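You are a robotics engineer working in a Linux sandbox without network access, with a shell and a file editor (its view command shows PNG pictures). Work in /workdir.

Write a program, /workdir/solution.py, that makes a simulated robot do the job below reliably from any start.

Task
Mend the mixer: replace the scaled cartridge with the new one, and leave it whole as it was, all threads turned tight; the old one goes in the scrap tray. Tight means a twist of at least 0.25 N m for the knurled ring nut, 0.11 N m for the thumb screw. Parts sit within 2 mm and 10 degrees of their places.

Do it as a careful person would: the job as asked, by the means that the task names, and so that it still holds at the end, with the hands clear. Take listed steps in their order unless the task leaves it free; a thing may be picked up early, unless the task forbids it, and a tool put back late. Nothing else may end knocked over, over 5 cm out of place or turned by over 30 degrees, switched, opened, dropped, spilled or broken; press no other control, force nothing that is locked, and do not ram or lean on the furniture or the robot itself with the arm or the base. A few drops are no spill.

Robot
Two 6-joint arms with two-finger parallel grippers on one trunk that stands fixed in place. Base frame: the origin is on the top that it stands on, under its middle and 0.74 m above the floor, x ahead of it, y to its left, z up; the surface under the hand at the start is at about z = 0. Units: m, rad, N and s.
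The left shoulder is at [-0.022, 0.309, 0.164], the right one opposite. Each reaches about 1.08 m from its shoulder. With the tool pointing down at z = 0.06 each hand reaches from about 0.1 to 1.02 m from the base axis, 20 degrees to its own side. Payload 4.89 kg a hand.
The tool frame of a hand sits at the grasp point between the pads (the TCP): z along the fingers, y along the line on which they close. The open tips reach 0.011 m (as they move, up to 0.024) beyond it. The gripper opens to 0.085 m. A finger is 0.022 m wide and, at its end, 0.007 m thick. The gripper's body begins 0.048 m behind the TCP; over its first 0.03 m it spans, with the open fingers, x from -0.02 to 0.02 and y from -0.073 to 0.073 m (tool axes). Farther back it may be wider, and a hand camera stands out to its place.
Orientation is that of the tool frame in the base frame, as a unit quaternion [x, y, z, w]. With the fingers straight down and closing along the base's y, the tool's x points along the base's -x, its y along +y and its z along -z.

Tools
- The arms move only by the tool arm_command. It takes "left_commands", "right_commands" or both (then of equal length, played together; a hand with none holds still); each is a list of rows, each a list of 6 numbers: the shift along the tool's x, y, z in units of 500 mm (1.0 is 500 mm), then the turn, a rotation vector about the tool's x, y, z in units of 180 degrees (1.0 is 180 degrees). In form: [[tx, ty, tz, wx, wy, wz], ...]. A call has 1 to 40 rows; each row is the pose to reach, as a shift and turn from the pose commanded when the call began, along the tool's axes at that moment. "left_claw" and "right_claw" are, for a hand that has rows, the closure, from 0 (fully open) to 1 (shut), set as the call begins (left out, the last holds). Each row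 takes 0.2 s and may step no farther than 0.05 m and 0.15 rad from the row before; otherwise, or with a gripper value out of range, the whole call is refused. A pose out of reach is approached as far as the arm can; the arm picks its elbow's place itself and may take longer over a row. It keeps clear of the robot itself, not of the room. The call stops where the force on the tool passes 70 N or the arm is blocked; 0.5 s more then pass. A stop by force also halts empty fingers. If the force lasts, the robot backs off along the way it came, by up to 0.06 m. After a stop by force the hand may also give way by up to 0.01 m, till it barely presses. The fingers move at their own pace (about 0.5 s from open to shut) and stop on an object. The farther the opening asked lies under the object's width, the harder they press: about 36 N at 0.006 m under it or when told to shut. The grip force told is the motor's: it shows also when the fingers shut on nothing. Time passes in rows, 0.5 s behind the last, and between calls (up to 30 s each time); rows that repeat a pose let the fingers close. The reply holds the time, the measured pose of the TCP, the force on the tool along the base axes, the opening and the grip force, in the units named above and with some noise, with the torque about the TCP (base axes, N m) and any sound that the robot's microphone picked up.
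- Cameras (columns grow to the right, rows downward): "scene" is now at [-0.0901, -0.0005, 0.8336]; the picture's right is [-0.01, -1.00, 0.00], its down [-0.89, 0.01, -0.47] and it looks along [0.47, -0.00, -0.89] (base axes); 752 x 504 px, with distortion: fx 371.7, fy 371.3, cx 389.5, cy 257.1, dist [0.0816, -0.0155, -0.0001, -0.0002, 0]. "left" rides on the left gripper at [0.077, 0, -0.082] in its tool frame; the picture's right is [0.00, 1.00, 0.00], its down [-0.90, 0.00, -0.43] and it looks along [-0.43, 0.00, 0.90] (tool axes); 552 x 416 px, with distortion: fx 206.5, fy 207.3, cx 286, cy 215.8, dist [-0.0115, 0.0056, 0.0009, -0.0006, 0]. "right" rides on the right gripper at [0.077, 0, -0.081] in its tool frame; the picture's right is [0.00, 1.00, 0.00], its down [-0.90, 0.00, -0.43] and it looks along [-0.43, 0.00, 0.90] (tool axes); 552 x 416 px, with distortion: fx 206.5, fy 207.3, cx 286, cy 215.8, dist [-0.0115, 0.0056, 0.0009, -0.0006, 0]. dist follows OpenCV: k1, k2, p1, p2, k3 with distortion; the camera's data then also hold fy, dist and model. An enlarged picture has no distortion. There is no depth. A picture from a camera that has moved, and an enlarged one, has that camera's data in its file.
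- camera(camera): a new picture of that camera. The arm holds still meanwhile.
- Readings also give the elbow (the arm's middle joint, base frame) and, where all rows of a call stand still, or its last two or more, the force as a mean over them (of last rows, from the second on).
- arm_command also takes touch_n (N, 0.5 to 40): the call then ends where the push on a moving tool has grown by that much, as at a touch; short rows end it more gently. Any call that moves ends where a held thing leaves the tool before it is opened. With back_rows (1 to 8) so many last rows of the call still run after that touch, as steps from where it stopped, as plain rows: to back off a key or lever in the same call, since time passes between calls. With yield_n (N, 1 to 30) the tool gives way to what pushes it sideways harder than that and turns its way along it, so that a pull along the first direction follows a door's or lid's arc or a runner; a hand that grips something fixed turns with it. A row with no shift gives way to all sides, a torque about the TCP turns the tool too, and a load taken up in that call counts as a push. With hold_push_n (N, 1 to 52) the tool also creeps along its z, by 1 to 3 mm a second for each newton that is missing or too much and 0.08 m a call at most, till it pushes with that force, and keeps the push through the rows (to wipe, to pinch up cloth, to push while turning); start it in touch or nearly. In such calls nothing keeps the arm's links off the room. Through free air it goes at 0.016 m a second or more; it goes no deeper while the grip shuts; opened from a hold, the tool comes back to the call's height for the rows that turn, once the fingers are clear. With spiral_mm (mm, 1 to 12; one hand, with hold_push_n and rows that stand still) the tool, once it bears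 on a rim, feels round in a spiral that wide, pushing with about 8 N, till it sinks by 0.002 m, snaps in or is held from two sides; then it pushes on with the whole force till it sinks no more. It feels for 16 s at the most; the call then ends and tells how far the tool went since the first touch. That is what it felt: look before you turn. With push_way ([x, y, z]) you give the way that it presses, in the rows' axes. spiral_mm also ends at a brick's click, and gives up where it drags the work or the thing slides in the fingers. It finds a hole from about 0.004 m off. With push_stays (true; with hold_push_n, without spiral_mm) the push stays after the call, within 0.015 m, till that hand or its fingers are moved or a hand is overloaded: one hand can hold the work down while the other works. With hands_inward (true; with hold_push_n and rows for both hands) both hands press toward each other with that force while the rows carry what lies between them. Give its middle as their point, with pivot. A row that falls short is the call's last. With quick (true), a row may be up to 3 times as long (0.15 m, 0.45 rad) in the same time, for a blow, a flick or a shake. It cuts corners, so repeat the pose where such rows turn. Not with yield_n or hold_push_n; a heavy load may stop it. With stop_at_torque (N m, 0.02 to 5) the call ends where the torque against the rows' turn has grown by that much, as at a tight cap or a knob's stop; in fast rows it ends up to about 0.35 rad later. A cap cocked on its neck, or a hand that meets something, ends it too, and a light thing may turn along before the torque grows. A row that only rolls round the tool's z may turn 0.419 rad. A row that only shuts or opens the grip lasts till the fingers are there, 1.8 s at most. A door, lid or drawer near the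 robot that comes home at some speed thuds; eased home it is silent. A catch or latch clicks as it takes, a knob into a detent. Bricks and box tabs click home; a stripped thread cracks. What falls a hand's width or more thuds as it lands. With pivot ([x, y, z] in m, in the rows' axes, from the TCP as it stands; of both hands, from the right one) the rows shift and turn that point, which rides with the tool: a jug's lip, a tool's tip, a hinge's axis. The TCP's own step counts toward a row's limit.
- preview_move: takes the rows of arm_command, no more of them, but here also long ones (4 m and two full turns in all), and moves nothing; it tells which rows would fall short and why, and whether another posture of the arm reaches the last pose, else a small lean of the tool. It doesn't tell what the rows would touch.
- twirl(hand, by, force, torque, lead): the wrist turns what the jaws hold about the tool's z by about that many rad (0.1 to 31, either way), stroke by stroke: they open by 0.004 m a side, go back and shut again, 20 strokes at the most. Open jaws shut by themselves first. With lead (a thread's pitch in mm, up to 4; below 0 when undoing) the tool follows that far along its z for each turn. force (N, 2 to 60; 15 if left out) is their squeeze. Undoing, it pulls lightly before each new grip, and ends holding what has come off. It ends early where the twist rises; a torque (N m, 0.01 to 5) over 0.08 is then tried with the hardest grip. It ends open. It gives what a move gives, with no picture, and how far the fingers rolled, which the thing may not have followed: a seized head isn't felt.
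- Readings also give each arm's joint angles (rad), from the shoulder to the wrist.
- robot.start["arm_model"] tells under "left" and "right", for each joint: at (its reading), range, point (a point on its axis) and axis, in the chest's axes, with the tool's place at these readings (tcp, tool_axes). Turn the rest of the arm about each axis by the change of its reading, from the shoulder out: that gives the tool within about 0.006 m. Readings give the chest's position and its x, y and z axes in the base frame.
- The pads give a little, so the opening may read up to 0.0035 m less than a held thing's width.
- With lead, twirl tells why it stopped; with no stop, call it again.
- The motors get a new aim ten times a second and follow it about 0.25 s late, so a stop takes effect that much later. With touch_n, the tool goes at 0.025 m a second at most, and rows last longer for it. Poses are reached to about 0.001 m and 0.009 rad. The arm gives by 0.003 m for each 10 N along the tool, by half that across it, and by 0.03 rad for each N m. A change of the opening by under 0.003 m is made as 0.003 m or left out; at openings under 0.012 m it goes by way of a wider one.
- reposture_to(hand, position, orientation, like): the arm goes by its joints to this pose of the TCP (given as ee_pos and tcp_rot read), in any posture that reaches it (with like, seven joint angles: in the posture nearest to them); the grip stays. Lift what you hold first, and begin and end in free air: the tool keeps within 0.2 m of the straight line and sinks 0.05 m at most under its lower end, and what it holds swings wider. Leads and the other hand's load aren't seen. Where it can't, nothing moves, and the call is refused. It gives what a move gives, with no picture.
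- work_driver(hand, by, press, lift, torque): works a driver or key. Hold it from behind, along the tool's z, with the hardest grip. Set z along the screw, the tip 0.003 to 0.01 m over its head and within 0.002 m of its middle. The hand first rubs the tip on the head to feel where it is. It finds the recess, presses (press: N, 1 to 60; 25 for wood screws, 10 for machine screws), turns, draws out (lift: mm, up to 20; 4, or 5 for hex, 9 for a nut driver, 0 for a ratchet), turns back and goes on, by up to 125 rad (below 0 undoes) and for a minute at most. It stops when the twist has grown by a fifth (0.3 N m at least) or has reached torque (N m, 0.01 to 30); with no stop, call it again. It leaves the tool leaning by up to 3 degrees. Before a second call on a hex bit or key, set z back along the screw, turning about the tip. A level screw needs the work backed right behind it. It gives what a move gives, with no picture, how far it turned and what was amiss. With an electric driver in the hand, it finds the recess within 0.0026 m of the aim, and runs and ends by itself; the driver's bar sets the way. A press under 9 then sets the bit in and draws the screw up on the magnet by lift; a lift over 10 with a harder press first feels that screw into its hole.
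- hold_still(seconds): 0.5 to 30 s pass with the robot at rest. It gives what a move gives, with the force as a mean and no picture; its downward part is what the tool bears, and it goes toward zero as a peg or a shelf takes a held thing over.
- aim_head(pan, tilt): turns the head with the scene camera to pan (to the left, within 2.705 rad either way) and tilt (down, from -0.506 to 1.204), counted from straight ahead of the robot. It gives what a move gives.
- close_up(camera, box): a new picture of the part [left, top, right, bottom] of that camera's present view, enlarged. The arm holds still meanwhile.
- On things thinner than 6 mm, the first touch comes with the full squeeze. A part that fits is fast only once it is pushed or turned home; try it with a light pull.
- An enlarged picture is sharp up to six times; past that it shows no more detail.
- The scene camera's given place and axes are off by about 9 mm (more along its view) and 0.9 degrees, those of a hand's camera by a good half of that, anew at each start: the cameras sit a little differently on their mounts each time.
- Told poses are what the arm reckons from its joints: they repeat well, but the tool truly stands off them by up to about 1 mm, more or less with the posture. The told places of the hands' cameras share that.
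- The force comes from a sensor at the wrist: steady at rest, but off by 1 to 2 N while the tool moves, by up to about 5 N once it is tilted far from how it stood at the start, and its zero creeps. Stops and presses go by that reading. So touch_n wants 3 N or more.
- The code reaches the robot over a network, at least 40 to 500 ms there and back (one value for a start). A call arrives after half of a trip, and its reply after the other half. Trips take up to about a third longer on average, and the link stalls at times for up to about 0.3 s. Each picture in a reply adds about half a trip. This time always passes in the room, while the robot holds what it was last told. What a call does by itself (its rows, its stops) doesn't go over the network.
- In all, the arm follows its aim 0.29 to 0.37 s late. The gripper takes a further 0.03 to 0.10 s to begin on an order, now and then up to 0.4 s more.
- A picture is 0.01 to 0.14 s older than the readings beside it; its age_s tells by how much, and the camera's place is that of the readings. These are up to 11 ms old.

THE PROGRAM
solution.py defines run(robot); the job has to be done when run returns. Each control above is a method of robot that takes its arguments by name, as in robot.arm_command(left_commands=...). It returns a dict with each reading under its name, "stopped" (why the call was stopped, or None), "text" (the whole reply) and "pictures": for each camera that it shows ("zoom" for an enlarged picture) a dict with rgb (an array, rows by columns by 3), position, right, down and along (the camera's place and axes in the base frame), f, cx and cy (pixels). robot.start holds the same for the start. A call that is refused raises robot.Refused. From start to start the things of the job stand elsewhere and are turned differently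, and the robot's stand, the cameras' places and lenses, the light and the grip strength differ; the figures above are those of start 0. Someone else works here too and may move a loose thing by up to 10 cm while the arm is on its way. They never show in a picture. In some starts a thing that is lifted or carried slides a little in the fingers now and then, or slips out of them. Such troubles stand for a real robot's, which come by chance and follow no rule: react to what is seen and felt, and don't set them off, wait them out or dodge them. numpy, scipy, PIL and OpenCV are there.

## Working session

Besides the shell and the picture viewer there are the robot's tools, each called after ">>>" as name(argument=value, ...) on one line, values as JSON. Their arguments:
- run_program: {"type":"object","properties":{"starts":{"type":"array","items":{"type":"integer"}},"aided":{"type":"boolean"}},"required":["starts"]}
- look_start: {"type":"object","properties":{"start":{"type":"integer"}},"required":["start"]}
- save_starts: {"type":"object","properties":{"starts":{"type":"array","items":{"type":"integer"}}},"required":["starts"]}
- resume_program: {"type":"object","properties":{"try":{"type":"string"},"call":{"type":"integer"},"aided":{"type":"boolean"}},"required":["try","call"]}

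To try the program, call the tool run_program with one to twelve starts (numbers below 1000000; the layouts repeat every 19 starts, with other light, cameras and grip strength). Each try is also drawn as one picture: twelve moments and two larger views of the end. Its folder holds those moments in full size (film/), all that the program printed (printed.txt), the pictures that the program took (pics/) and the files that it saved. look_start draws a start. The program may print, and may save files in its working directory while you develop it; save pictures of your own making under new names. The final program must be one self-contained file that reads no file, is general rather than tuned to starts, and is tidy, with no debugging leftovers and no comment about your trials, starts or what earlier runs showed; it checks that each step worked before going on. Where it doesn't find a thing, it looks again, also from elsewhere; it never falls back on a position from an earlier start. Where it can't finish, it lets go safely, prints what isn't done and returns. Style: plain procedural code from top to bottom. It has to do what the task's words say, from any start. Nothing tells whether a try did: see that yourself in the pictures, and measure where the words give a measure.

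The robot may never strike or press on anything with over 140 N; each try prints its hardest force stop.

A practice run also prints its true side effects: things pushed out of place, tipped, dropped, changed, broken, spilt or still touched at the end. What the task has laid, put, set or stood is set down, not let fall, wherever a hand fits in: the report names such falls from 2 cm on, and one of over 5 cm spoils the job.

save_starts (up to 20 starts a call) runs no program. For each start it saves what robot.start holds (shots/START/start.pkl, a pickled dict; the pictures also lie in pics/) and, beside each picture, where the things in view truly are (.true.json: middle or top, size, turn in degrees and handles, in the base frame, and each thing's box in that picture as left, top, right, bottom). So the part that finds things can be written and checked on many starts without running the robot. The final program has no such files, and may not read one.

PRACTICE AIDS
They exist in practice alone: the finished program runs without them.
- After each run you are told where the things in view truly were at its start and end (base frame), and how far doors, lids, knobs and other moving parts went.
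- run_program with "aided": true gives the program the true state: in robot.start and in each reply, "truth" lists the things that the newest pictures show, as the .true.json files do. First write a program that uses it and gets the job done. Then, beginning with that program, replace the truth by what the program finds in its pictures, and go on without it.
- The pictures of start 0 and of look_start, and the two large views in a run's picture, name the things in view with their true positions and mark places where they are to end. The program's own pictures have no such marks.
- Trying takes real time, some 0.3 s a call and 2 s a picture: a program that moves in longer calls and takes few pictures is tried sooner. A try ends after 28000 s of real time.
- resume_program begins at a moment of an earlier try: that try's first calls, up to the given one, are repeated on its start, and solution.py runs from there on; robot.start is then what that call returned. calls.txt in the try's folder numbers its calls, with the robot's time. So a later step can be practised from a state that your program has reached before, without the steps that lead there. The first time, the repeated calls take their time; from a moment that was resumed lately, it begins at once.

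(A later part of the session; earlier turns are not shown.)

```bash
cd /workdir && cat src/d_finding.py
```

```text
# ---------------------------------------------------------------- finding things

def begin(robot):
    state.update(robot=robot, reading=robot.start, held=None, bases={}, cameras={}, fixes={}, table={}, aligned=set())
    where.clear()
    for hand in SIDE:
        state['bases'][hand] = np.array(robot.start['arm_model'][hand]['point'][0][:2])
        state['fixes'][hand] = np.zeros(6)
        pic = robot.start['pictures'][hand]
        state['cameras'][hand] = pic, np.linalg.inv(tool(hand)) @ camera_frame(pic)


def shoot(control, camera, kind, **arguments):
    """Takes a picture. That of a hand's camera also tells where the hand has come to rest."""
    pic = call(control, camera=camera, **arguments)['pictures'][kind]
    if camera in SIDE:
        T = camera_frame(pic) @ np.linalg.inv(state['cameras'][camera][1])
        state['reading'] = {**state['reading'], camera + '_ee_pos': T[:3, 3], camera + '_tcp_rot': Rotation.from_matrix(T[:3, :3]).as_quat()}
    return corrected(pic, state['fixes'][camera])


def picture(camera):
    pic = shoot('camera', camera, camera)
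    if camera not in state['table']:
        pixels = project(pic, np.insert(grid((0.25, 0), 0.25, 0.02), 2, 0, 1))
        state['table'][camera] = np.median(pick_pixels(pic['rgb'], pixels[inside(pic, pixels)]), 0) + 4
    return dict(pic, table=state['table'][camera])


def close_up(hand, point, half):
    """An enlarged picture of what lies within half of a point."""
    pic, mount = state['cameras'][hand]
    T = tool(hand) @ mount
    pic = corrected(dict(pic, right=T[:3, 0], down=T[:3, 1], along=T[:3, 2], position=T[:3, 3]), state['fixes'][hand])
    size = np.array(pic['rgb'].shape[1::-1])
    span = size * np.clip(half / pixel_size(pic, point) / size[1], 0.09, 0.5)
    middle = np.clip(project(pic, point), span, size - span)
    box = [int(value) for value in np.r_[middle - span, middle + span]]
    return dict(shoot('close_up', hand, 'zoom', box=box), table=state['table'][hand])


def mixer_shape():
    """The outline and the blocks of the mixer as it now stands, in its own frame."""
    top = [name for name in ('lever', 'thumb screw') if name not in where or on_mixer(name)] if 'shroud' not in where or on_mixer('lever') else []
    edges = [THINGS['mixer']['edges']] + [moved(frame(z=THINGS[name]['seat']), THINGS[name]['edges']) for name in top]
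    return np.vstack(edges), THINGS['mixer']['blocks'] + [box + THINGS[name]['seat'] * UP for name in top for box in THINGS[name]['blocks'][::2]]


def align_camera(hand):
    """Looks at the mixer from four sides, which tells both how the hand's camera sits and where the mixer stands."""
    edges, blocks = mixer_shape()
    T = where['mixer']
    travel(hand, stand_at(hand, T[:3, 3] + 0.34 * UP) + (0, 0, 0, 2.4), 0.085)
    score, T = search(picture(hand), edges, 0, grid(T[:2, 3], 0.06, 0.006), 0.006, yaw_of(T) + np.radians([-8, 0, 8]))
    if score < 0.2:
        raise Setback('the mixer is not where it seemed to be')
    pics, places = [], []
    for turn in (2.4, 0.8, -0.8, -2.4):
        travel(hand, stand_at(hand, T[:3, 3] + 0.275 * UP) + (0, 0, 0, turn))
        pics.append(close_up(hand, T[:3, 3] + 0.16 * UP, 0.085))
        places.append(search(pics[-1], edges, 0, grid(T[:2, 3], 0.021, 0.003), 0.003, [yaw_of(T)])[1][:2, 3])
    T = frame(*np.mean(places, 0), 0, yaw_of(T))
    shown = [edges[unhidden(pic, moved(T, edges), T, blocks)] for pic in pics]
    q, share = fit(lambda q: [(corrected(pic, q[:6]), moved(frame(q[6], q[7], 0, q[8]), part)) for pic, part in zip(pics, shown)],
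                   [0] * 6 + [*T[:2, 3], yaw_of(T)], [0.004, 0.004, 0.01, 0.01, 0.01, 0.01, 0.01, 0.01, 0.05], (0.008, 0.005, 0.003, 0.002, 0.001, 0.001))
    if share < 0.35:
        raise Setback('the pictures of the mixer do not agree')
    state['fixes'][hand] = state['fixes'][hand] + q[:6]
    state['aligned'].add(hand)
    return frame(q[6], q[7], 0, q[8])


def trim_camera():
    """Sets the left camera right by the seated ring nut, whose axis is known by touch."""
    edges, T = THINGS['ring nut']['edges'], seat('ring nut')
    pic = close_up('left', T[:3, 3], 0.05)
    q, share = fit(lambda q: [(pic, moved(frame(*q) @ T, edges))], [0, 0], [0.002, 0.002], (0.002, 0.0015, 0.001, 0.0007))
    if share > 0.5:
        state['fixes']['left'] = state['fixes']['left'] - np.r_[np.r_[q, 0] @ camera_frame(pic)[:3, :3], 0, 0, 0]


def spot(pic, name, places, step, avoid=()):
    """Looks for a loose thing standing at one of these places, and notes where it is."""
    thing = THINGS[name]
    middles = np.c_[places, np.full(len(places), 0.5 * thing['blocks'][0][1, 2])]
    pixels = project(pic, middles)
    likely = inside(pic, pixels) & unhidden(pic, middles, where['leaflet'], THINGS['leaflet']['blocks'])
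    if 'colour' in thing:
        width = 3 + 2 * int(0.014 / np.median(pixel_size(pic, middles)))
        likely &= pick_pixels(cv2.dilate(coloured(pic, thing['colour']).astype(np.uint8), np.ones((width, width))), pixels) > 0
    for place in avoid:
        likely &= np.linalg.norm(places - place, axis=1) > 0.025
    if not likely.any():
        return False
    score, T = search(pic, thing['edges'], 0, places[likely], step, np.arange(thing['turns']) * 2 * math.pi / thing['turns'])
    if score > 0.25:
        where[name] = T
    return score > 0.25


def table_places(step):
    return np.stack(np.meshgrid(np.arange(-0.1, 0.75, step), np.arange(-0.7, 0.7, step)), -1).reshape(-1, 2)


def seek(name, avoid=()):
    """Looks for a loose thing: round where it was, then with the head, then with the hand from several places."""
    last = where.pop(name, None)
    if last is not None:
        stand = stand_at('left', last[:3, 3])
        travel('left', (stand[0], np.clip(stand[1], 0.3, 0.7), 0.3, stand[0]))
        if spot(picture('left'), name, grid(last[:2, 3], 0.14, 0.005), 0.005, avoid):
            return
    park()
    if spot(picture('scene'), name, table_places(0.006), 0.006, avoid):
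        return
    for heading, reach in ((0.0, 0.4), (-0.6, 0.35), (-0.6, 0.6), (-0.95, 0.72), (-1.25, 0.6)):
        travel('left', (heading, reach, 0.36, heading))
        if spot(picture('left'), name, table_places(0.006), 0.006, avoid):
            return
    raise Setback(f'the {name} is nowhere to be seen')


def survey():
    where.clear()
    state['fixes']['scene'] = np.zeros(6)
    park()
    call('aim_head', pan=0.0, tilt=1.15)
    pic = state['overview'] = picture('scene')
    places = table_places(0.012)
    ahead = places[(places[:, 0] > 0.08) & (abs(places[:, 1]) < 0.5)]
    score, rough = search(pic, mixer_shape()[0], 0, ahead, 0.012, np.arange(24) * math.pi / 12)
    card_score, card = search(pic, THINGS['leaflet']['edges'], 0, table_places(0.02), 0.02, np.radians(np.arange(-48, 49, 8)))
    if min(score, card_score) < 0.2:
        raise Setback('the mixer and its leaflet are not to be seen')
    where.update({'mixer': rough, 'leaflet': card})
    where.update({name: seat(name) for name in ('thumb screw', 'lever', 'shroud', 'ring nut', 'old cartridge')})
    loose = ['scrap tray', 'new cartridge']
    for name in loose:
        spot(pic, name, table_places(0.006), 0.006)
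    mixer = align_camera('left')
    shift = (mixer - rough)[:3, 3]
    for name in where:
        where[name] = mixer @ frame(z=THINGS[name].get('seat', 0)) if name == 'mixer' or on_mixer(name) else frame(*shift) @ where[name]
    where['trunk'] = frame()
    state['fixes']['scene'] = np.r_[shift @ camera_frame(pic)[:3, :3], 0, 0, 0]
    state['overview'] = corrected(pic, state['fixes']['scene'])
    for name in loose:
        if name not in where and not spot(picture('left'), name, table_places(0.006), 0.006):
            seek(name)


def look_round():
    """Looks with the head whether someone has moved the tray or the new cartridge."""
    pic = picture('scene')
    for name in ('scrap tray', 'new cartridge'):
        if name in where and not on_mixer(name):
            last = where[name]
            if not spot(pic, name, grid(last[:2, 3], 0.132, 0.006), 0.006) or np.linalg.norm((where[name] - last)[:2, 3]) < 0.015:
                where[name] = last


def turned_to_arrow(pic, T):
    """Of the four ways that a cartridge's square stem allows, the one in which its red arrow points along x."""
    arrow = np.array([(x, y * (0.0125 - x), 0.062) for x in np.linspace(0.0062, 0.0105, 5) for y in np.linspace(-0.55, 0.55, 5)])
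    red, ways, scores = coloured(pic, 'red'), [T @ frame(yaw=k * math.pi / 2) for k in range(4)], []
    for way in ways:
        points = carry(way, arrow)
        points = points[unhidden(pic, points + 0.003 * UP, way, [column(0.007, 0.066, 0.087)])]
        scores.append(2 * pick_pixels(red, project(pic, points)).sum() - len(points))
    return ways[int(np.argmax(scores))]


def measure(hand, name):
    """Measures a part that stands on the table near where it is thought to be. Tells whether it is there."""
    thing, T = THINGS[name], where[name]
    pic = close_up(hand, carry(T, thing['edges'][:, :3].mean(0)), 0.07)
    yaws = np.radians(np.arange(0, 90, 6)) if 'cartridge' in name else yaw_of(T) + np.radians([-10, 0, 10] if name == 'lever' else [0])
    T = search(pic, thing['edges'], 0, grid(T[:2, 3], 0.027, 0.003), 0.003, yaws)[1]
    q, share = fit(lambda q: [(pic, moved(T @ frame(*q), thing['edges']))], [0] * 4, [0.003, 0.003, 0.0003, 0.3], (0.002, 0.001, 0.001, 0.0007, 0.0005))
    if share > 0.35:
        where[name] = turned_to_arrow(pic, T @ frame(*q)) if 'cartridge' in name else T @ frame(*q)
    return share > 0.35


def measure_on_mixer(hand, name):
    """The frame of the topmost part in that of its seat, or None if it is not seen there."""
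    edges, T = THINGS[name]['edges'], seat(name)
    pic = close_up(hand, carry(T, edges[:, :3].mean(0)), 0.06 if name == 'lever' else 0.045)
    rise = sweep(pic, edges, [frame(z=T[2, 3] + z, yaw=yaw_of(T)) for z in np.arange(-0.002, 0.012, 0.001)], T[None, :2, 3], 0.0015)[0][1][2, 3] - T[2, 3]
    q, share = fit(lambda q: [(pic, moved(T @ frame(*q), edges))], [0, 0, rise, 0, 0, 0], [0.0004, 0.0004, 0.003, 0.05, 0.01, 0.01], (0.002, 0.001, 0.0007))
    if share < 0.3:
        return None
    return np.linalg.inv(T) @ turned_to_arrow(pic, T @ frame(*q)) if 'cartridge' in name else frame(*q)


def measure_in_hand():
    """Measures how the held part lies in the jaws: it may have slid along the pads or turned between them."""
    held = state['held']
    edges = THINGS[held['name']]['edges']
    pic = close_up(held['hand'], carry(tool(held['hand']) @ held['grasp'], edges[:, :3].mean(0)), 0.06 if held['name'] == 'lever' else 0.05)
    T, pads = tool(held['hand']), frame(z=0.01)

    def lying(q):
        return T @ pads @ frame(*q[:3], 0, q[3]) @ np.linalg.inv(pads) @ held['grasp'] @ frame(yaw=q[4])

    trials = [(x, 0, z, pitch, 0) for x in np.arange(-0.009, 0.01, 0.0015) for z in np.arange(-0.006, 0.01, 0.003) for pitch in np.arange(-0.3, 0.31, 0.1)]
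    poses = [lying(trial) for trial in trials]
    best = sweep(pic, edges[::2], poses, np.zeros((1, 2)), 0.002)[0][1]
    guess = trials[int(np.argmin([abs(pose - best).sum() for pose in poses]))]
    turn = 0.1 if 'cartridge' in held['name'] else 1e-4
    firm, loose = [0.001, 0.0003, 0.0002, 0.002, turn], [0.003, 0.0003, 0.003, 0.1, turn]
    fits = [fit(lambda q: [(pic, moved(lying(q), edges))], start, leeway, (0.002, 0.0015, 0.001, 0.0007)) for start, leeway in (([0] * 5, firm), ([0] * 5, loose), (guess, loose))]
    q, share = fits[int(np.argmax([fits[0][1] + 0.1, fits[1][1], fits[2][1]]))]
    if share > 0.3:
        held['grasp'] = np.linalg.inv(T) @ lying(q)
    return share > 0.3
```

```bash
cd /workdir && cat src/e_job.py
```

```text
# ---------------------------------------------------------------- taking and setting down

def grasp_stand(hand, name, T, turns=None):
    """The stand with most room round the arm in which the hand grasps a part at T, or None."""
    thing, now, options = THINGS[name], stand_now(hand), []
    if turns is None:
        turns = (0, math.pi) if name == 'lever' else now[3] - yaw_of(T) + np.arange(24) * math.pi / 12
    for turn in turns:
        stand = stand_at(hand, T[:3, 3] + thing['grasp'] * UP, yaw_of(T) + turn)
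        seated = stand_at(hand, where['mixer'][:3, 3], yaw_of(where['mixer']) + turn)
        gap = room(arm_balls(hand, stand_frame(hand, stand), thing['opening']), [name, 'thumb screw'])
        if gap > 0.008 and abs(stand[3] - stand[0]) < 2.85 and (name not in ('lever', 'new cartridge') or abs(seated[3] - seated[0]) < 2.8):
            options.append((min(gap, 0.04) - 0.003 * abs(stand[3] - stand[0] - now[3] + now[0]), tuple(stand)))
    for _, stand in sorted(options, reverse=True)[:12:2 if len(options) > 6 else 1]:
        if in_reach(hand, np.array(stand), thing['opening']):
            return np.array(stand)
    return None


def grasp(hand, name, goal):
    """Lowers the open hand round a part and shuts it."""
    if lower(hand, goal) > 0.003:
        lift(hand, 0.03)
        raise Setback(f'the fingers met something on the way to the {name}')
    if on_mixer(name):
        bring_to_centre(hand)
    else:
        jaws(hand, 0)
    if not holds(hand, name):
        jaws(hand, THINGS[name]['opening'])
        lift(hand, 0.04)
        raise Setback(f'the fingers did not get the {name}')


def note_held(hand, name):
    relative = np.linalg.inv(tool(hand)) @ where.pop(name)
    relative[1, 3] = 0
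    state['held'] = {'hand': hand, 'name': name, 'grasp': relative}


def take_from_table(hand, name):
    """Picks a part off the table. Tells whether this hand could get at it."""
    thing, avoid, measured = THINGS[name], [], False
    for _ in range(10):
        if name not in where:
            seek(name, avoid)
        stand = grasp_stand(hand, name, where[name])
        if stand is None:
            return False
        goal = stand_frame(hand, stand)
        if measured and np.linalg.norm(goal[:2, 3] - read(hand, 'ee_pos')[:2]) < 0.005 and abs(stand[3] - stand_now(hand)[3]) < 0.1:
            grasp(hand, name, goal)
            note_held(hand, name)
            lift(hand, 0.025)
            return True
        travel(hand, stand + (0, 0, 0.045, 0), thing['opening'])
        measured = measure(hand, name)
        if not measured:
            avoid.append(where[name][:2, 3])
            seek(name, avoid)
    raise Setback(f'the {name} could not be measured')


def over(hand, goal, height):
    """Carries the held part over the frame goal, and returns the tool frame that would put it there."""
    T = goal @ np.linalg.inv(state['held']['grasp'])
    travel(hand, stand_at(hand, T[:3, 3] + height * UP, yaw_of(T)))
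    measure_in_hand()
    return goal @ np.linalg.inv(state['held']['grasp'])


def release(hand, name, T):
    state['held'] = None
    where[name] = T
    jaws(hand, THINGS[name]['opening'])


def set_down(hand, name, goal):
    height = lower(hand, over(hand, goal, 0.045), 0.005, 0.006)
    if height > 0.006:
        lift(hand, 0.04)
        raise Setback(f'something is in the way of the {name}')
    release(hand, name, goal)
    lift(hand, 0.045)


def free_place(hand, name):
    """A frame on the bare table, near the mixer, where a part can be set down and taken up again."""
    turn = yaw_of(np.linalg.inv(state['held']['grasp']) @ FLIP)
    pic, places = state['overview'], table_places(0.02)
    bare = coloured(pic, 'table')
    for place in places[np.argsort(np.linalg.norm(places - where['mixer'][:2, 3], axis=1))]:
        if not 0.3 < np.linalg.norm(place - state['bases'][hand]) < 0.7 or room(np.array([(*place, 0, 0.02)])) < 0.06:
            continue
        for twist in (0, -math.pi / 2, math.pi / 2):
            T = frame(*place, 0, stand_at(hand, (*place, 0))[0] + twist - turn)
            feet = sole(name, T)
            pixels = project(pic, (feet[:, None, :3] + circle(0.04, 0, count=8)[:, :3]).reshape(-1, 3))
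            if room(feet) > 0.06 and (inside(pic, pixels) & pick_pixels(bare, pixels)).mean() > 0.95:
                above = frame(z=THINGS[name]['grasp'], yaw=turn) @ FLIP
                if room(arm_balls(hand, T @ above, 0.085)) > 0.035 and grasp_stand(hand, name, T, [turn]) is not None:
                    return T
    raise Setback(f'there is no free place for the {name}')


def pick_up(name):
    """Takes a part from the table, with the right hand if the left cannot get at it."""
    for hand in SIDE:
        if hand not in state['aligned']:
            align_camera(hand)
        if take_from_table(hand, name):
            return
    raise Setback(f'neither hand can get at the {name}')


# ---------------------------------------------------------------- work on the mixer

def stand_over(name, turn, rise=0.0):
    """The stand in which the left hand grasps a part on the mixer, with the wrist turned so far from its middle."""
    return stand_at('left', seat(name)[:3, 3] + (THINGS[name]['grasp'] + rise) * UP) + (0, 0, 0, turn)


def look_at_mixer(name, turn=None):
    """Looks at the topmost part from just over it."""
    now = stand_now('left')
    stand = stand_over(name, np.clip(now[3] - now[0], -2.8, 2.8) if turn is None else turn)
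    travel('left', (*stand[:2], max(stand[2] + 0.03, 0.232), stand[3]), THINGS[name]['opening'])
    return measure_on_mixer('left', name)


def feel_axis():
    """Grips the thumb screw two ways, which draws the hand onto the mixer's axis."""
    ways, levels = [], []
    for turn in (-STROKE / 2 + math.pi / 2, -STROKE / 2):
        stand = stand_over('thumb screw', turn)
        if ways:
            order('left', rows_for(0, math.pi / 2, 4))
        else:
            travel('left', stand + (0, 0, 0.03, 0), THINGS['thumb screw']['opening'])
        grasp('left', 'thumb screw', stand_frame('left', stand))
        ways.append(tool('left')[:2, 1])
        levels.append(ways[-1] @ read('left', 'ee_pos')[:2])
        jaws('left', THINGS['thumb screw']['opening'])
    shift = frame(*(np.linalg.solve(ways, levels) - where['mixer'][:2, 3]))
    if np.linalg.norm(shift[:3, 3]) > 0.004:
        raise Setback('the thumb screw is not where it was seen')
    where.update({name: shift @ T for name, T in where.items() if name == 'mixer' or on_mixer(name)})


def regrip(name, roll):
    jaws('left', THINGS[name]['opening'])
    order('left', rows_for(0, roll, math.ceil(abs(roll) / 0.41)))


def unscrew(name):
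    """Turns a part until a light pull shows it free, and ends holding it."""
    thing, stand = THINGS[name], stand_over(name, -STROKE / 2)
    if np.abs(stand - stand_now('left')).max() > 0.03:
        travel('left', stand + (0, 0, 0.035, 0), thing['opening'])
    grasp('left', name, stand_frame('left', stand))
    if name == 'ring nut' and name not in state['aligned']:
        trim_camera()
        state['aligned'].add(name)
    risen = 0.0
    for _ in range(12):
        rise = min(thing['pitch'] * STROKE / (2 * math.pi), thing['thread'] - risen)
        risen += rise
        order('left', rows_for(rise, -STROKE, 14) + rows_for(rise, -STROKE, 1) * 2)
        before = read('left', 'force')[2]
        if risen > 0.7 * thing['thread']:
            order('left', rows_for(0.003, 0, 2) + rows_for(0.003, 0, 1) * 2)
            if before - read('left', 'force')[2] < 3.5 and holds('left', name):
                return
            order('left', rows_for(-0.003, 0, 1))
        regrip(name, STROKE)
        jaws('left', 0)
    raise Setback(f'the {name} does not come off')


def loosen_screw():
    feel_axis()
    unscrew('thumb screw')
    order('left', rows_for(-0.005, 0, 4), touch_n=3)
    jaws('left', THINGS['thumb screw']['opening'])
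    lift('left', 0.02)


def take_from_mixer(name):
    thing = THINGS[name]
    if 'pitch' in thing:
        unscrew(name)
        where[name] = frame(z=thing['thread'] + 0.003) @ seat(name)
    else:
        now = stand_now('left')
        turn = np.clip(now[3] - now[0], -2.0, 2.0)
        if name == 'lever':
            turn = near(yaw_of(seat(name)) - stand_over(name, 0)[0], 0, math.pi)
        stand = stand_over(name, turn)
        travel('left', stand + (0, 0, 0.04, 0), thing['opening'])
        grasp('left', name, stand_frame('left', stand))
    note_held('left', name)
    if name == 'lever':
        del where['thumb screw']
    if order('left', rows_for(0.012, 0, 4), touch_n=40):
        release('left', name, seat(name))
        raise Setback(f'the {name} is stuck')
    lift('left', 0.2 - thing['seat'] if 'cartridge' not in name else 0.05)


def take(name):
    """Gets a part into a hand, and tells which."""
    if on_mixer(name):
        take_from_mixer(name)
    elif not state['held']:
        pick_up(name)
    return state['held']['hand']


def take_off(name):
    hand = take(name)
    look_round()
    set_down(hand, name, free_place(hand, name))


def scrap(name):
    hand = take(name)
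    look_round()
    turn = yaw_of(np.linalg.inv(state['held']['grasp']) @ FLIP)
    tray = where.pop('scrap tray')
    places = sorted(((x, y) for x in np.linspace(-0.045, 0.045, 7) for y in (-0.025, 0, 0.025)), key=lambda place: math.hypot(*place))
    for place in places:
        T = tray @ frame(*place, 0.004)
        stand = grasp_stand(hand, name, T) if np.linalg.norm(T[:2, 3] - state['bases'][hand]) > 0.23 else None
        if stand is not None:
            where['scrap tray'] = tray
            return set_down(hand, name, frame(*T[:3, 3], stand[3] - turn))
    where['scrap tray'] = tray
    raise Setback('the scrap tray is out of reach')


def push(hand, force, rows=None, **options):
    order(hand, rows or [STILL] * 6, hold_push_n=force, **options)


def slide_on(hand, name):
    """Lowers the held part onto its seat, or onto the mouth of its thread, and lets go of it there."""
    thing, keyed = THINGS[name], name in ('lever', 'new cartridge')
    goal = frame(z=thing.get('thread', 0)) @ seat(name)
    if not keyed:
        turn = yaw_of(np.linalg.inv(state['held']['grasp']) @ FLIP)
        goal = frame(*goal[:3, 3], stand_at(hand, goal[:3, 3])[3] + (STROKE / 2 if 'pitch' in thing else 0) - turn)
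    T = over(hand, goal, max(0.207 - goal[2, 3], 0.03) if 'cartridge' not in name else thing['entry'] + 0.02)

    def height():
        return read(hand, 'ee_pos')[2] - T[2, 3]

    lower(hand, T, thing['entry'] - thing.get('thread', 0) + 0.004, 0.002)
    for remedy in ('spiral', 'wiggle', 'spiral', None):
        last = math.inf
        while last - height() > 0.002 and height() > 0.002:
            last = height()
            push(hand, 8)
        if height() < 0.003:
            push(hand, thing['push'])
            release(hand, name, goal)
            return lift(hand, 0.04)
        if remedy == 'spiral':
            push(hand, 8, [STILL] * 2, spiral_mm=4)
        elif remedy == 'wiggle' and keyed:
            push(hand, 6, [[0, 0, 0, 0, 0, 0.12 * math.sin(k * math.pi / 10) / math.pi] for k in range(1, 21)])
    lift(hand, thing['entry'] - height() + 0.015)
    raise Setback(f'the {name} does not go on')


def press_home(name):
    """Presses on a part with both fingertips, so that it snaps on."""
    now = stand_now('left')
    stand = stand_over(name, np.clip(now[3] - now[0], -2.8, 2.8), 0.018)
    travel('left', stand + (0, 0, 0.015, 0), 0.034)
    lower('left', stand_frame('left', stand), 0.007, 0.003)
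    push('left', 32)
    lift('left', 0.04)


def screw_down(name):
    """Runs a part down its thread, slowly toward the end, and turns it tight."""
    thing = THINGS[name]
    left = thing['thread']
    stand = stand_over(name, STROKE / 2, left)
    if np.abs(stand - stand_now('left')).max() > 0.03:
        travel('left', stand + (0, 0, 0.03, 0), thing['opening'])
    grasp('left', name, stand_frame('left', stand))
    for _ in range(9):
        sink = thing['pitch'] * STROKE / (2 * math.pi)
        seated = order('left', rows_for(-min(sink, left), STROKE, 14 if left > 1.3 * sink else 28), stop_at_torque=thing['drag'])
        left = max(left - sink, 0)
        if seated:
            break
        regrip(name, -STROKE)
        jaws('left', 0)
    jaws('left', thing['opening'])
    now = stand_now('left')
    if now[3] - now[0] < -0.8:
        order('left', rows_for(0, -2.0, 5))
    for twist in thing['twists']:
        if 'rose to the torque' in (call('twirl', hand='left', by=1.5, force=30, torque=twist, lead=thing['pitch'] * 1000)['stopped'] or ''):
            return jaws('left', thing['opening'])
    raise Setback(f'the {name} does not get tight')


def check_seated(name):
    T = look_at_mixer(name)
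    if T is None or abs(T[2, 3]) > (0.0022 if 'cartridge' in name else 0.0013) or (name in ('lever', 'new cartridge') and abs(yaw_of(T)) > 0.1):
        raise Setback(f'the {name} does not sit as it should')


def put_on(name):
    slide_on(take(name), name)
    if 'pitch' in THINGS[name]:
        screw_down(name)
    if name == 'shroud':
        press_home(name)
    where[name] = seat(name)
    check_seated(name)


def tighten_screw():
    where['thumb screw'] = seat('thumb screw')
    screw_down('thumb screw')
    check_seated('thumb screw')


# ---------------------------------------------------------------- the job

STEPS = [
    ('find the mixer, the scrap tray and the new cartridge', survey, ()),
    ('undo the thumb screw', loosen_screw, ()),
    ('take off the lever', take_off, ('lever',)),
    ('take off the shroud', take_off, ('shroud',)),
    ('take off the ring nut', take_off, ('ring nut',)),
    ('put the old cartridge in the scrap tray', scrap, ('old cartridge',)),
    ('fit the new cartridge', put_on, ('new cartridge',)),
    ('fit the ring nut and turn it tight', put_on, ('ring nut',)),
    ('fit the shroud', put_on, ('shroud',)),
    ('fit the lever', put_on, ('lever',)),
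    ('turn the thumb screw tight', tighten_screw, ())]


def get_clear():
    """Lifts the hands off whatever they have met."""
    for hand in SIDE:
        if read(hand, 'ee_pos')[2] < 0.26:
            lift(hand, 0.03, None if state['held'] else max(read(hand, 'width'), 0.066))


def attempt(words, step, arguments):
    """Does a step, and begins it anew after a setback. Tells whether it got done."""
    for tried in range(4):
        try:
            if tried:
                get_clear()
            step(*arguments)
            return True
        except (Setback, state['robot'].Refused) as reason:
            print(f'While trying to {words}: {reason}.')
    return False


def run(robot):
    begin(robot)
    for done, (words, step, arguments) in enumerate(STEPS):
        if not attempt(words, step, arguments):
            print('Not done: ' + '; '.join(entry[0] for entry in STEPS[done:]) + '.')
            return
    park()
    print('The mixer is mended.')
```

```bash
cd /workdir && cat dev/trace.py dev/ed.py dev/tr.sh dev/truth.py dev/util.py; ls -d runs/* tries/* 2>/dev/null | tail -50
```

```text
# ---- dev tracing
import pickle as _pk, time as _tm, functools as _ft
np.set_printoptions(precision=4, suppress=True, linewidth=200)
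_LOG = []
def _say(*a):
    _LOG.append(' '.join(str(x) for x in a))
def _flush():
    open('trace.txt', 'w').write('\n'.join(_LOG) + '\n')
    _pk.dump(_DATA, open('data.pkl', 'wb'))
_DATA = []
_call = call
_N = [0]
_STD = ('time', 'left_', 'right_', 'chest', 'head pan')
def call(control, **a):
    r = _call(control, **a); _N[0] += 1
    hand = a.get('hand') or ('right' if 'right_commands' in a else 'left')
    opt = {k: (len(v) if k.endswith('commands') else round(v, 3) if isinstance(v, float) else v) for k, v in a.items()}
    opt = ' '.join(f"{k.replace('left_', '').replace('right_', 'R').replace('commands', 'n')}={v}" for k, v in opt.items())
    if 'left_ee_pos' in r:
        T = tool(hand)
        ex = ' | '.join(l for l in r['text'].split('\n') if l and not l.startswith(_STD) and l != r['stopped'] and 'joints allow' not in l)
        _say(f"  #{_N[0]} t={r['time']} {control[:3]} {opt} p={np.round(T[:3,3]*1000,1)} y={math.degrees(yaw_of(T)):.1f} F={r[hand+'_force']} Tz={r[hand+'_wrist_torque'][2]} w={r[hand+'_width']} g={r[hand+'_grip_force']}", (r['stopped'] or '').replace('stopped in ','').replace(' (left hand)','').replace('the force on the tool changed by as much as was asked','TOUCH').split('; the commanded')[0][:150], ex[:250])
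    elif control == 'preview_move':
        _say(f"  #{_N[0]} preview", r['text'][:150])
    else:
        tr = {t['name']: (t.get('centre') or t.get('top'), t['yaw'], t.get('tilt'), t.get('foot_top_z')) for t in r.get('truth', []) if t['name'] != 'leaflet'}
        _say(f"  #{_N[0]} {control} {a['camera']}", ' '.join(f"{k}:{np.round(np.array(v[0])*1000).astype(int)}y{v[1]:.0f}t{v[2] or 0:.0f}" for k, v in tr.items() if k in _STACK_NAMES()))
        _DATA.append(dict(n=_N[0], where={k: v.copy() for k, v in where.items()}, held=dict(state['held']) if state['held'] else None, fixes=dict(state['fixes']), tools={h: tool(h) for h in SIDE}, camera=a['camera'], truth=r.get('truth'), caller=_STACK[-1] if _STACK else None))
    return r
def _fmt(x):
    if isinstance(x, np.ndarray) and x.shape == (4, 4):
        return f"<{np.round(x[:3,3]*1000,1)} yaw {math.degrees(yaw_of(x)):.1f} tilt {math.degrees(math.acos(min(1,abs(x[2,2])))):.1f}>"
    if isinstance(x, tuple): return '(' + ', '.join(_fmt(v) for v in x) + ')'
    if isinstance(x, float): return f'{x:.4f}'
    if isinstance(x, dict): return '{..}'
    if isinstance(x, np.ndarray) and x.size > 12: return '[..]'
    return str(x)
_STACK = []
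def _STACK_NAMES(): return {x for s in _STACK for x in s} | ({state['held']['name']} if state['held'] else set())
def _wrap(name, args=True):
    f = globals()[name]
    @_ft.wraps(f)
    def g(*a, **k):
        if args: _say(name, *[_fmt(x) for x in a if isinstance(x, str)])
        _STACK.append((name,) + tuple(x for x in a if isinstance(x, str)))
        try:
            r = f(*a, **k)
        except Setback as e:
            _say('  SETBACK in', name, e); raise
        finally:
            _STACK.pop()
        extra = ''
        if name in ('measure', 'spot') and a[1] in where: extra = _fmt(where[a[1]])
        if name == 'measure_in_hand': extra = _fmt(state['held']['grasp']) + ' world ' + _fmt(tool(state['held']['hand']) @ state['held']['grasp'])
        if name == 'feel_axis': extra = _fmt(where['mixer'])
        if r is not None or extra: _say('   ->', name, _fmt(r), extra)
        return r
    globals()[name] = g
for _n in 'trim_camera align_camera spot seek measure measure_on_mixer measure_in_hand take_from_table set_down free_place feel_axis unscrew take_from_mixer slide_on screw_down press_home check_seated'.split(): _wrap(_n)
for _n in 'fit search'.split(): _wrap(_n, False)
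_run = run
def run(robot):
    try:
        _run(robot)
    finally:
        _flush()
        print('calls', _N[0], 'time', state['reading']['time'])
A='/workdir/src/a_vision.py';B='/workdir/src/b_things.py';C='/workdir/src/c_motion.py';D='/workdir/src/d_finding.py';J='/workdir/src/e_job.py';TR='/workdir/dev/trace.py'
def sub(f,a,b,n=1):
    s=open(f).read(); assert a in s,(f,a); open(f,'w').write(s.replace(a,b,n))
def func(f,name,text):
    """replace a whole top-level function"""
    import re
    s=open(f).read(); m=re.search(r'^def '+name+r'\(.*?(?=^\S|\Z)',s.replace('def '+name+'(','def '+name+'(',1),re.S|re.M)
    i=s.index('\ndef '+name+'(')+1; m=re.search(r'\n\n\n\S|\Z',s[i:]); j=i+m.start()
    open(f,'w').write(s[:i]+text.strip('\n')+(s[j:] if s[j:] else '\n'))
#!/bin/bash
# tr.sh run from-pattern [lines]
awk -v p="$2" 'f||$0~p{f=1;print}' /workdir/runs/$1/trace.txt | grep -v 'preview every' | sed 's/ g=[0-9.]*//; s/ arm / /; s/  */ /g; s/, /,/g; s/claw=/c/; s/hold_push_n/push/; s/touch_n=4 //' | cut -c1-${4:-170} | head -n ${3:-200}
import sys,pickle,numpy as np
# truth.py run name... : how the truth of things changes over the pictures
D=pickle.load(open(f'/workdir/runs/{sys.argv[1]}/data.pkl','rb')); last={}
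for r in D:
    for t in r['truth'] or []:
        if any(k in t['name'] for k in sys.argv[2:]):
            c=np.array(t.get('centre') or t.get('top'))
            if t['name'] not in last or np.abs(c-last[t['name']]).max()>0.0025: print(r['n'],r['caller'],t['name'],c,t['yaw'],t.get('tilt'))
            last[t['name']]=c
import json,glob,cv2,numpy as np,sys
def load(f):
    p=json.load(open(f[:-4]+'.json'))
    for k in ('position','right','down','along','dist'):
        if k in p: p[k]=np.array(p[k],float)
    p['rgb']=cv2.imread(f)[:,:,::-1].copy(); p['file']=f
    return p
def pics(run,kind='*'):
    d=sorted(glob.glob(f'/workdir/runs/{run}*'))[0]
    return [load(f) for f in sorted(glob.glob(f'{d}/pics/*_{kind}.png'))]
def pic(run,n):
    d=sorted(glob.glob(f'/workdir/runs/{run}*'))[0]
    return load(glob.glob(f'{d}/pics/{n:03d}_*.png')[0])
def tile(ims,cols,out='/workdir/m1.png',size=None):
    if size: ims=[cv2.resize(i,size,interpolation=cv2.INTER_AREA) for i in ims]
    ims=list(ims)
    while len(ims)%cols: ims.append(ims[0]*0)
    cv2.imwrite(out,np.vstack([np.hstack(ims[i:i+cols]) for i in range(0,len(ims),cols)])[:,:,::-1])
sys.path.insert(0,'/workdir')
def draw(p,outline,scale=1,col=(0,255,0),im=None):
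    from lib import project,facing
    if im is None: im=cv2.resize(p['rgb'],None,fx=scale,fy=scale,interpolation=cv2.INTER_CUBIC)
    for u,v in project(p,outline[facing(p,outline),:3]):
        if abs(u)<5000 and abs(v)<5000: cv2.circle(im,(int(round(((u+.5)*scale-.5)*16)),int(round(((v+.5)*scale-.5)*16))),16,col,-1,cv2.LINE_AA,4)
    return im
import pickle
def recs(run):
    """pictures of a traced run, corrected, with the trace's records"""
    from lib import corrected
    d=sorted(glob.glob(f'/workdir/runs/{run}*'))[0]
    D=pickle.load(open(d+'/data.pkl','rb'))
    F=[f for f in sorted(glob.glob(d+'/pics/*.png')) if not f.split('/')[-1].startswith('000')]
    assert len(F)==len(D),(len(F),len(D))
    for r,f in zip(D,F):
        p=load(f); r['raw']=p; r['pic']=corrected(p,r['fixes'].get(r['camera'],np.zeros(6)))
        r['true']={t['name']:t for t in r['truth'] or []}
    return D
runs/002_start0
runs/003_start0
runs/004_start0
runs/005_start0
runs/006_start0
runs/007_start0
runs/008_start0
runs/009_start0
runs/010_start0
runs/011_start0
runs/012_start0
runs/013_start0
runs/014_start0
runs/015_start0
runs/016_start0
runs/017_start0
runs/018_start0
runs/019_start0
runs/020_start0
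runs/021_start0
runs/022_start0
runs/023_start0
runs/023_start2
runs/023_start7
runs/024_start0
runs/025_start0
runs/025_start1
runs/025_start3
runs/025_start5
runs/026_start1
runs/026_start10
runs/026_start13
runs/026_start2
runs/026_start4
runs/026_start6
runs/026_start7
runs/026_start9
runs/027_start10
runs/027_start13
```

```bash
cd /workdir && ls runs/025_start0 runs/026_start13 && cat runs/026_start*/printed.txt && nproc && free -g | head -2
```

```text
runs/025_start0:
calls.txt
data.pkl
film
film.png
pics
printed.txt
solution.py
trace.txt

runs/026_start13:
calls.txt
data.pkl
film
film.png
pics
printed.txt
solution.py
trace.txt
While trying to fit the ring nut and turn it tight: the ring nut does not sit as it should.
While trying to fit the ring nut and turn it tight: the ring nut does not sit as it should.
While trying to fit the ring nut and turn it tight: the ring nut does not sit as it should.
While trying to fit the ring nut and turn it tight: the ring nut does not sit as it should.
Not done: fit the ring nut and turn it tight; fit the shroud; fit the lever; turn the thumb screw tight.
calls 326 time 796.5
While trying to fit the new cartridge: neither hand can get at the new cartridge.
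While trying to fit the new cartridge: neither hand can get at the new cartridge.
While trying to fit the new cartridge: neither hand can get at the new cartridge.
While trying to fit the new cartridge: neither hand can get at the new cartridge.
Not done: fit the new cartridge; fit the ring nut and turn it tight; fit the shroud; fit the lever; turn the thumb screw tight.
calls 176 time 324.3
While trying to take off the lever: the lever slipped out of the fingers.
While trying to take off the lever: the fingers did not get the lever.
While trying to take off the lever: the fingers did not get the lever.
While trying to take off the lever: the fingers did not get the lever.
Not done: take off the lever; take off the shroud; take off the ring nut; put the old cartridge in the scrap tray; fit the new cartridge; fit the ring nut and turn it tight; fit the shroud; fit the lever; turn the thumb screw tight.
calls 76 time 183.9
While trying to fit the ring nut and turn it tight: the ring nut does not sit as it should.
While trying to fit the ring nut and turn it tight: the ring nut does not sit as it should.
While trying to fit the ring nut and turn it tight: the ring nut does not sit as it should.
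While trying to fit the shroud: stopped in row 4 (left hand): the held thing left the tool; the commanded pose is now the measured one.
While trying to fit the shroud: stopped in row 4 (left hand): the held thing left the tool; the commanded pose is now the measured one.
While trying to fit the shroud: stopped in row 3 (left hand): the held thing left the tool; the commanded pose is now the measured one.
While trying to fit the shroud: the shroud does not sit as it should.
Not done: fit the shroud; fit the lever; turn the thumb screw tight.
calls 391 time 885.1
While trying to fit the shroud: stopped in row 4 (left hand): the held thing left the tool; the commanded pose is now the measured one.
While trying to fit the shroud: stopped in row 4 (left hand): the held thing left the tool; the commanded pose is now the measured one.
While trying to fit the shroud: stopped in row 4 (left hand): the held thing left the tool; the commanded pose is now the measured one.
While trying to fit the shroud: stopped in row 4 (left hand): the held thing left the tool; the commanded pose is now the measured one.
Not done: fit the shroud; fit the lever; turn the thumb screw tight.
calls 234 time 528.6
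While trying to fit the shroud: stopped in row 4 (left hand): the held thing left the tool; the commanded pose is now the measured one.
While trying to fit the shroud: stopped in row 4 (left hand): the held thing left the tool; the commanded pose is now the measured one.
While trying to fit the shroud: stopped in row 4 (left hand): the held thing left the tool; the commanded pose is now the measured one.
While trying to fit the shroud: stopped in row 4 (left hand): the held thing left the tool; the commanded pose is now the measured one.
Not done: fit the shroud; fit the lever; turn the thumb screw tight.
calls 241 time 499.8
While trying to fit the new cartridge: the new cartridge slipped out of the fingers.
While trying to fit the ring nut and turn it tight: the ring nut does not sit as it should.
While trying to fit the shroud: stopped in row 3 (left hand): the held thing left the tool; the commanded pose is now the measured one.
While trying to fit the shroud: the shroud does not sit as it should.
While trying to fit the shroud: stopped in row 4 (left hand): the held thing left the tool; the commanded pose is now the measured one.
While trying to fit the shroud: stopped in row 4 (left hand): the held thing left the tool; the commanded pose is now the measured one.
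Not done: fit the shroud; fit the lever; turn the thumb screw tight.
calls 310 time 713.6
While trying to fit the ring nut and turn it tight: the fingers did not get the ring nut.
While trying to fit the ring nut and turn it tight: the ring nut does not sit as it should.
While trying to fit the ring nut and turn it tight: the ring nut does not sit as it should.
While trying to fit the ring nut and turn it tight: the ring nut does not sit as it should.
Not done: fit the ring nut and turn it tight; fit the shroud; fit the lever; turn the thumb screw tight.
calls 289 time 711.8
2
               total        used        free      shared  buff/cache   available
Mem:               3           0           3           0           0           3
```

View /workdir/start0/pics/000_scene.png

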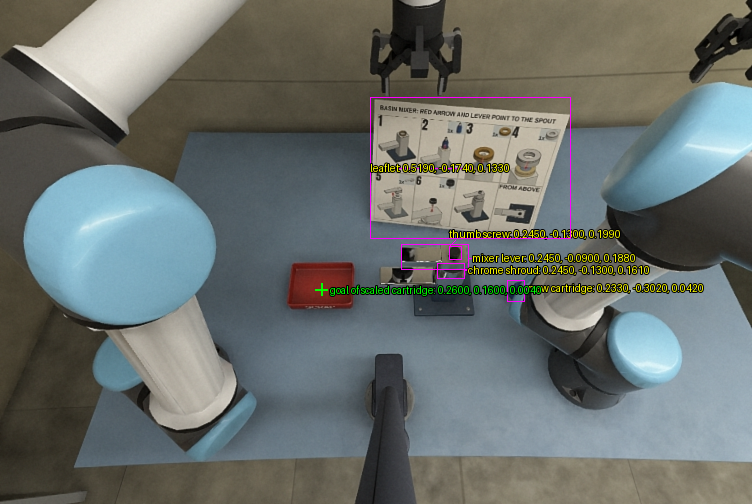

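```bash
cd /workdir && for r in 025_start0 026_start1 026_start9; do echo == $r; dev/tr.sh $r '^slide_on left ring nut' 48 190; done
```

```text
== 025_start0
== 026_start1
slide_on left ring nut
 #140 t=317.2 n=26 p=[ 335. -141.4 261.4] y=73.4 F=[0.1,0.6,-0.5] Tz=0.01 w=0.0507 
 #141 t=319.4 n=7 p=[ 294.3 -178.8 230.2] y=104.0 F=[0.2,0.4,-0.2] Tz=0.01 w=0.0507 
measure_in_hand
 #142 close_up left 
 -> fit ([-0.0014 0.0006 -0.0001 -0.0003 0. ],0.8933) 
 -> fit ([-0.0011 0.0006 -0.0006 -0.0081 0. ],0.9519) 
 -> fit ([-0.0011 0.0006 -0.0005 -0.0089 0. ],0.9520) 
 -> measure_in_hand True <[ 0.5 0.6 23.3] yaw -62.7 tilt 0.1> world <[ 295. -180. 206.7] yaw 166.7 tilt 0.3>
 #143 t=323.6 n=19 p=[ 294.4 -178.9 186.3] y=103.9 F=[0.6,0.4,-0.6] Tz=0.0 w=0.0507 row 16: TOUCH 
 #144 t=325.6 push=8 n=6 p=[ 294.3 -178.1 179.5] y=103.9 F=[-0.6,4.3,6.0] Tz=0.02 w=0.0507 
 #145 t=327.6 push=6 n=6 p=[ 294.3 -178.1 179.5] y=103.9 F=[-0.6,4.6,6.1] Tz=0.02 w=0.0507 
 #146 t=329.8 n=2 c0.224 p=[ 294.3 -178.1 179.5] y=103.9 F=[0.1,0.4,1.0] Tz=0.02 w=0.0662 
 #147 t=331.4 n=4 p=[ 294.3 -179. 217.9] y=103.9 F=[0.3,0.3,-0.3] Tz=0.0 w=0.0662 
screw_down ring nut
 #148 t=333.2 n=5 c0.224 p=[ 294.3 -180. 210.3] y=104.0 F=[0.2,0.5,0.5] Tz=0.02 w=0.0662 
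 #149 t=335.8 n=9 p=[ 295.1 -181.3 180. ] y=104.0 F=[0.6,0.5,0.6] Tz=0.02 w=0.0662 
 #150 t=337.8 n=2 c1.0 p=[ 294.9 -181.5 180.4] y=103.6 F=[-0.3,0.1,3.1] Tz=-0.02 w=0.0507 
 #151 t=341.9 stop_at_torque=0.12 n=14 p=[ 295.6 -180.8 179. ] y=142.9 F=[2.1,1.9,0.7] Tz=0.03 w=0.0507 
 #152 t=343.3 n=2 c0.224 p=[ 295.6 -180.8 178.9] y=142.9 F=[0.4,0.3,0.5] Tz=0.0 w=0.0659 
 #153 t=347.0 n=14 p=[ 295.6 -180.7 178.7] y=103.6 F=[-0.1,0.3,0.8] Tz=0.02 w=0.0659 
 #154 t=349.0 n=2 c1.0 p=[ 294.7 -181. 178.9] y=103.6 F=[0.1,0.6,0.6] Tz=0.02 w=0.05 
 #155 t=352.6 stop_at_torque=0.12 n=14 p=[ 295.3 -180.7 177.6] y=142.6 F=[0.2,5.1,1.9] Tz=0.06 w=0.05 
 #156 t=354.0 n=2 c0.224 p=[ 295.3 -180.9 177.4] y=143.0 F=[-0.2,0.7,0.3] Tz=0.03 w=0.067 
 #157 t=357.6 n=14 p=[ 295.2 -180.8 177.1] y=103.6 F=[0.4,0.5,0.6] Tz=0.0 w=0.067 
 #158 t=359.0 n=2 c1.0 p=[ 294.9 -181. 177.3] y=103.6 F=[-0.2,0.3,0.5] Tz=-0.03 w=0.0507 
 #159 t=362.6 stop_at_torque=0.12 n=14 p=[ 295.2 -180.5 175.9] y=142.9 F=[-0.6,3.6,0.3] Tz=0.04 w=0.0503 
 #160 t=364.0 n=2 c0.224 p=[ 295.2 -181.6 175.8] y=142.8 F=[0.0,0.8,0.1] Tz=0.01 w=0.0659 
 #161 t=367.6 n=14 p=[ 295.3 -181.4 175.5] y=103.9 F=[0.3,0.0,0.1] Tz=0.0 w=0.0659 
 #162 t=369.6 n=2 c1.0 p=[ 295.1 -181.5 175.7] y=103.8 F=[-0.4,0.6,1.3] Tz=-0.03 w=0.0507 
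 #163 t=372.7 stop_at_torque=0.12 n=28 p=[ 295.6 -180.2 175.3] y=-20.8 F=[3.5,-1.8,0.2] Tz=-0.08 w=0.0503 row 13: the torque grew by the amount asked 
 #164 t=374.5 n=2 c0.224 p=[ 295.6 -180.2 175.3] y=-19.7 F=[-0.3,0.2,0.1] Tz=-0.01 w=0.0659 
 #165 t=387.1 twi hand=left by=1.5 force=30 torque=0.38 lead=1.5 p=[ 295.6 -180.4 175.6] y=-39.2 F=[0.1,0.1,0.4] Tz=0.02 w=0.0636 the twist at the wrist rose to the torque asked for fingers 
 #166 t=388.2 n=2 c0.224 p=[ 295.6 -180.4 175.6] y=-39.2 F=[0.0,0.3,0.1] Tz=0.03 w=0.067 
check_seated ring nut
 #167 t=390.2 n=6 c0.224 p=[ 294.1 -180.4 232. ] y=-39.2 F=[0.4,0.6,-0.3] Tz=-0.01 w=0.067 
measure_on_mixer left ring nut
 #168 close_up left 
 -> fit ([ 0.0009 -0.0008 0.0029 0.0001 0.0056 0.0049],0.5928) 
 -> measure_on_mixer <[ 0.9 -0.8 2.9] yaw 0.0 tilt 0.4> 
 SETBACK in check_seated the ring nut does not sit as it should
 #169 t=391.9 n=3 c0.212 p=[ 294.2 -180.5 262.4] y=-39.2 F=[0.0,-0.1,0.0] Tz=0.01 w=0.067 
take_from_mixer ring nut
unscrew ring nut
 #170 t=397.3 n=23 c0.224 p=[ 294.6 -180.8 221.7] y=150.5 F=[0.3,0.6,0.2] Tz=0.0 w=0.067 
 #171 t=398.8 n=4 c0.224 p=[ 294.9 -180.2 210.9] y=143.1 F=[0.1,0.3,0.3] Tz=0.01 w=0.067 
 #172 t=401.6 n=10 p=[ 294.8 -180.2 175.9] y=143.1 F=[0.2,0.3,0.5] Tz=0.01 w=0.067 
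 #173 t=403.2 n=2 c1.0 p=[ 294.9 -180.3 176.3] y=142.9 F=[-0.5,1.8,4.5] Tz=0.13 w=0.0503 
== 026_start9
slide_on left ring nut
 #161 t=366.8 n=26 p=[ 328.9 -128.5 261.4] y=81.0 F=[0.2,0.0,-0.6] Tz=0.03 w=0.0503 
 #162 t=368.9 n=6 p=[ 294.7 -180.4 230.7] y=104.1 F=[0.2,-0.6,-0.1] Tz=0.04 w=0.0503 
measure_in_hand
 #163 close_up left 
 -> fit ([ 0.0004 -0.0005 -0.0001 -0.0002 -0. ],0.9547) 
 -> fit ([ 0.0008 -0.0005 -0.0007 0.0029 0. ],0.9639) 
 -> fit ([ 0.0008 -0.0005 -0.0007 0.0029 0. ],0.9639) 
 -> measure_in_hand True <[ 0. -0.5 23.5] yaw 17.5 tilt 0.3> world <[ 295.1 -181.9 206.8] yaw 86.6 tilt 0.3>
 #164 t=374.0 n=19 p=[ 294.5 -177.9 179.8] y=104.1 F=[0.3,-0.2,0.6] Tz=0.04 w=0.0503 row 19: TOUCH 
 #165 t=376.1 push=6 n=6 p=[ 294.5 -178. 179.8] y=104.1 F=[-0.2,3.8,5.8] Tz=0.03 w=0.0503 
 #166 t=378.0 n=2 c0.224 p=[ 294.4 -177.9 179.7] y=104.1 F=[0.2,-0.8,0.8] Tz=0.03 w=0.0656 
 #167 t=379.6 n=4 p=[ 294.4 -178.7 218.2] y=103.6 F=[0.1,-0.9,-0.1] Tz=0.01 w=0.0656 
screw_down ring nut
 #168 t=381.5 n=5 c0.224 p=[ 295. -179.6 210.1] y=103.6 F=[0.0,-1.0,0.5] Tz=0.02 w=0.0656 
 #169 t=384.2 n=9 p=[ 294.8 -179.9 180.1] y=104.2 F=[0.5,-0.5,0.3] Tz=0.03 w=0.0656 
 #170 t=386.0 n=2 c1.0 p=[ 294.7 -179.9 180.3] y=104.2 F=[0.1,-0.6,3.1] Tz=0.02 w=0.0503 
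 #171 t=390.5 stop_at_torque=0.12 n=14 p=[ 294.8 -180. 178.8] y=143.3 F=[0.0,-0.3,3.5] Tz=0.07 w=0.0503 
 #172 t=392.0 n=2 c0.224 p=[ 294.9 -179.9 177.9] y=143.6 F=[0.2,-0.5,0.5] Tz=0.03 w=0.0656 
 #173 t=395.7 n=14 p=[ 294.8 -179.8 178.3] y=104.4 F=[0.3,-0.6,0.3] Tz=0.03 w=0.0656 
 #174 t=397.8 n=2 c1.0 p=[ 294.9 -179.8 178.4] y=104.2 F=[0.7,-0.4,0.3] Tz=0.02 w=0.0508 
 #175 t=401.5 stop_at_torque=0.12 n=14 p=[ 294.8 -179.8 176.9] y=143.6 F=[0.8,2.0,2.1] Tz=0.07 w=0.0508 
 #176 t=403.0 n=2 c0.224 p=[ 294.8 -179.8 176.9] y=143.4 F=[0.3,-0.8,0.3] Tz=0.02 w=0.066 
 #177 t=406.6 n=14 p=[ 294.8 -179.6 176.6] y=104.3 F=[0.1,-0.6,0.3] Tz=0.03 w=0.066 
 #178 t=408.8 n=2 c1.0 p=[ 294.8 -179.7 176.7] y=104.3 F=[0.2,-0.6,1.2] Tz=0.01 w=0.0508 
 #179 t=412.5 stop_at_torque=0.12 n=14 p=[ 294.8 -179.8 175.4] y=143.6 F=[0.1,-1.0,0.1] Tz=0.06 w=0.0508 
 #180 t=414.0 n=2 c0.224 p=[ 294.5 -179.9 176.1] y=143.5 F=[0.5,-0.7,0.4] Tz=0.01 w=0.066 
 #181 t=417.6 n=14 p=[ 294.5 -179.9 175.8] y=104.5 F=[0.0,-0.6,0.2] Tz=0.04 w=0.066 
 #182 t=419.8 n=2 c1.0 p=[ 294.7 -179.9 176.2] y=104.4 F=[-0.2,-0.1,0.9] Tz=0.04 w=0.05 
 #183 t=423.0 stop_at_torque=0.12 n=28 p=[ 294.8 -180. 175.6] y=-18.4 F=[-0.1,-0.5,-0.5] Tz=-0.15 w=0.05 row 13: the torque grew by the amount asked 
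 #184 t=424.5 n=2 c0.224 p=[ 294.8 -180. 175.6] y=-17.5 F=[0.1,-0.7,0.2] Tz=0.01 w=0.0665 
 #185 t=437.8 twi hand=left by=1.5 force=30 torque=0.38 lead=1.5 p=[ 294.8 -180.1 176. ] y=-31.9 F=[0.7,-0.7,0.1] Tz=0.02 w=0.0748 the twist at the wrist rose to the torque asked for fingers
 #186 t=439.2 n=2 c0.224 p=[ 294.8 -180.1 176.1] y=-31.9 F=[0.3,-0.5,0.1] Tz=0.02 w=0.0665 
check_seated ring nut
 #187 t=441.3 n=6 c0.224 p=[ 294.9 -180.1 231.7] y=-31.9 F=[0.0,-0.6,-0.3] Tz=0.0 w=0.0668 
measure_on_mixer left ring nut
 #188 close_up left 
 -> fit ([-0.0003 -0.0003 0.0035 0.0001 -0.0038 0.006 ],0.8510) 
 -> measure_on_mixer <[-0.3 -0.3 3.5] yaw 0.0 tilt 0.4> 
 SETBACK in check_seated the ring nut does not sit as it should
 #189 t=443.2 n=3 c0.214 p=[ 295.1 -179.8 262.2] y=-31.9 F=[0.1,-1.0,-0.6] Tz=0.0 w=0.0668 
take_from_mixer ring nut
unscrew ring nut
 #190 t=448.7 n=23 c0.224 p=[ 294.6 -180.3 222.1] y=158.4 F=[0.3,-0.9,0.1] Tz=0.01 w=0.0668 
 #191 t=450.5 n=5 c0.224 p=[ 294.8 -179.8 210.3] y=143.2 F=[0.1,-0.8,0.4] Tz=0.03 w=0.0665 
 #192 t=453.4 n=10 p=[ 294.5 -179.7 175.6] y=142.8 F=[0.0,-0.6,0.3] Tz=0.03 w=0.0665 
 #193 t=455.1 n=2 c1.0 p=[ 294.5 -179.7 175.7] y=143.0 F=[0.7,0.7,0.3] Tz=0.34 w=0.0503 
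 #194 t=459.2 n=16 p=[ 295.1 -179.7 176.9] y=103.6 F=[1.2,0.3,0.8] Tz=0.07 w=0.05 
```

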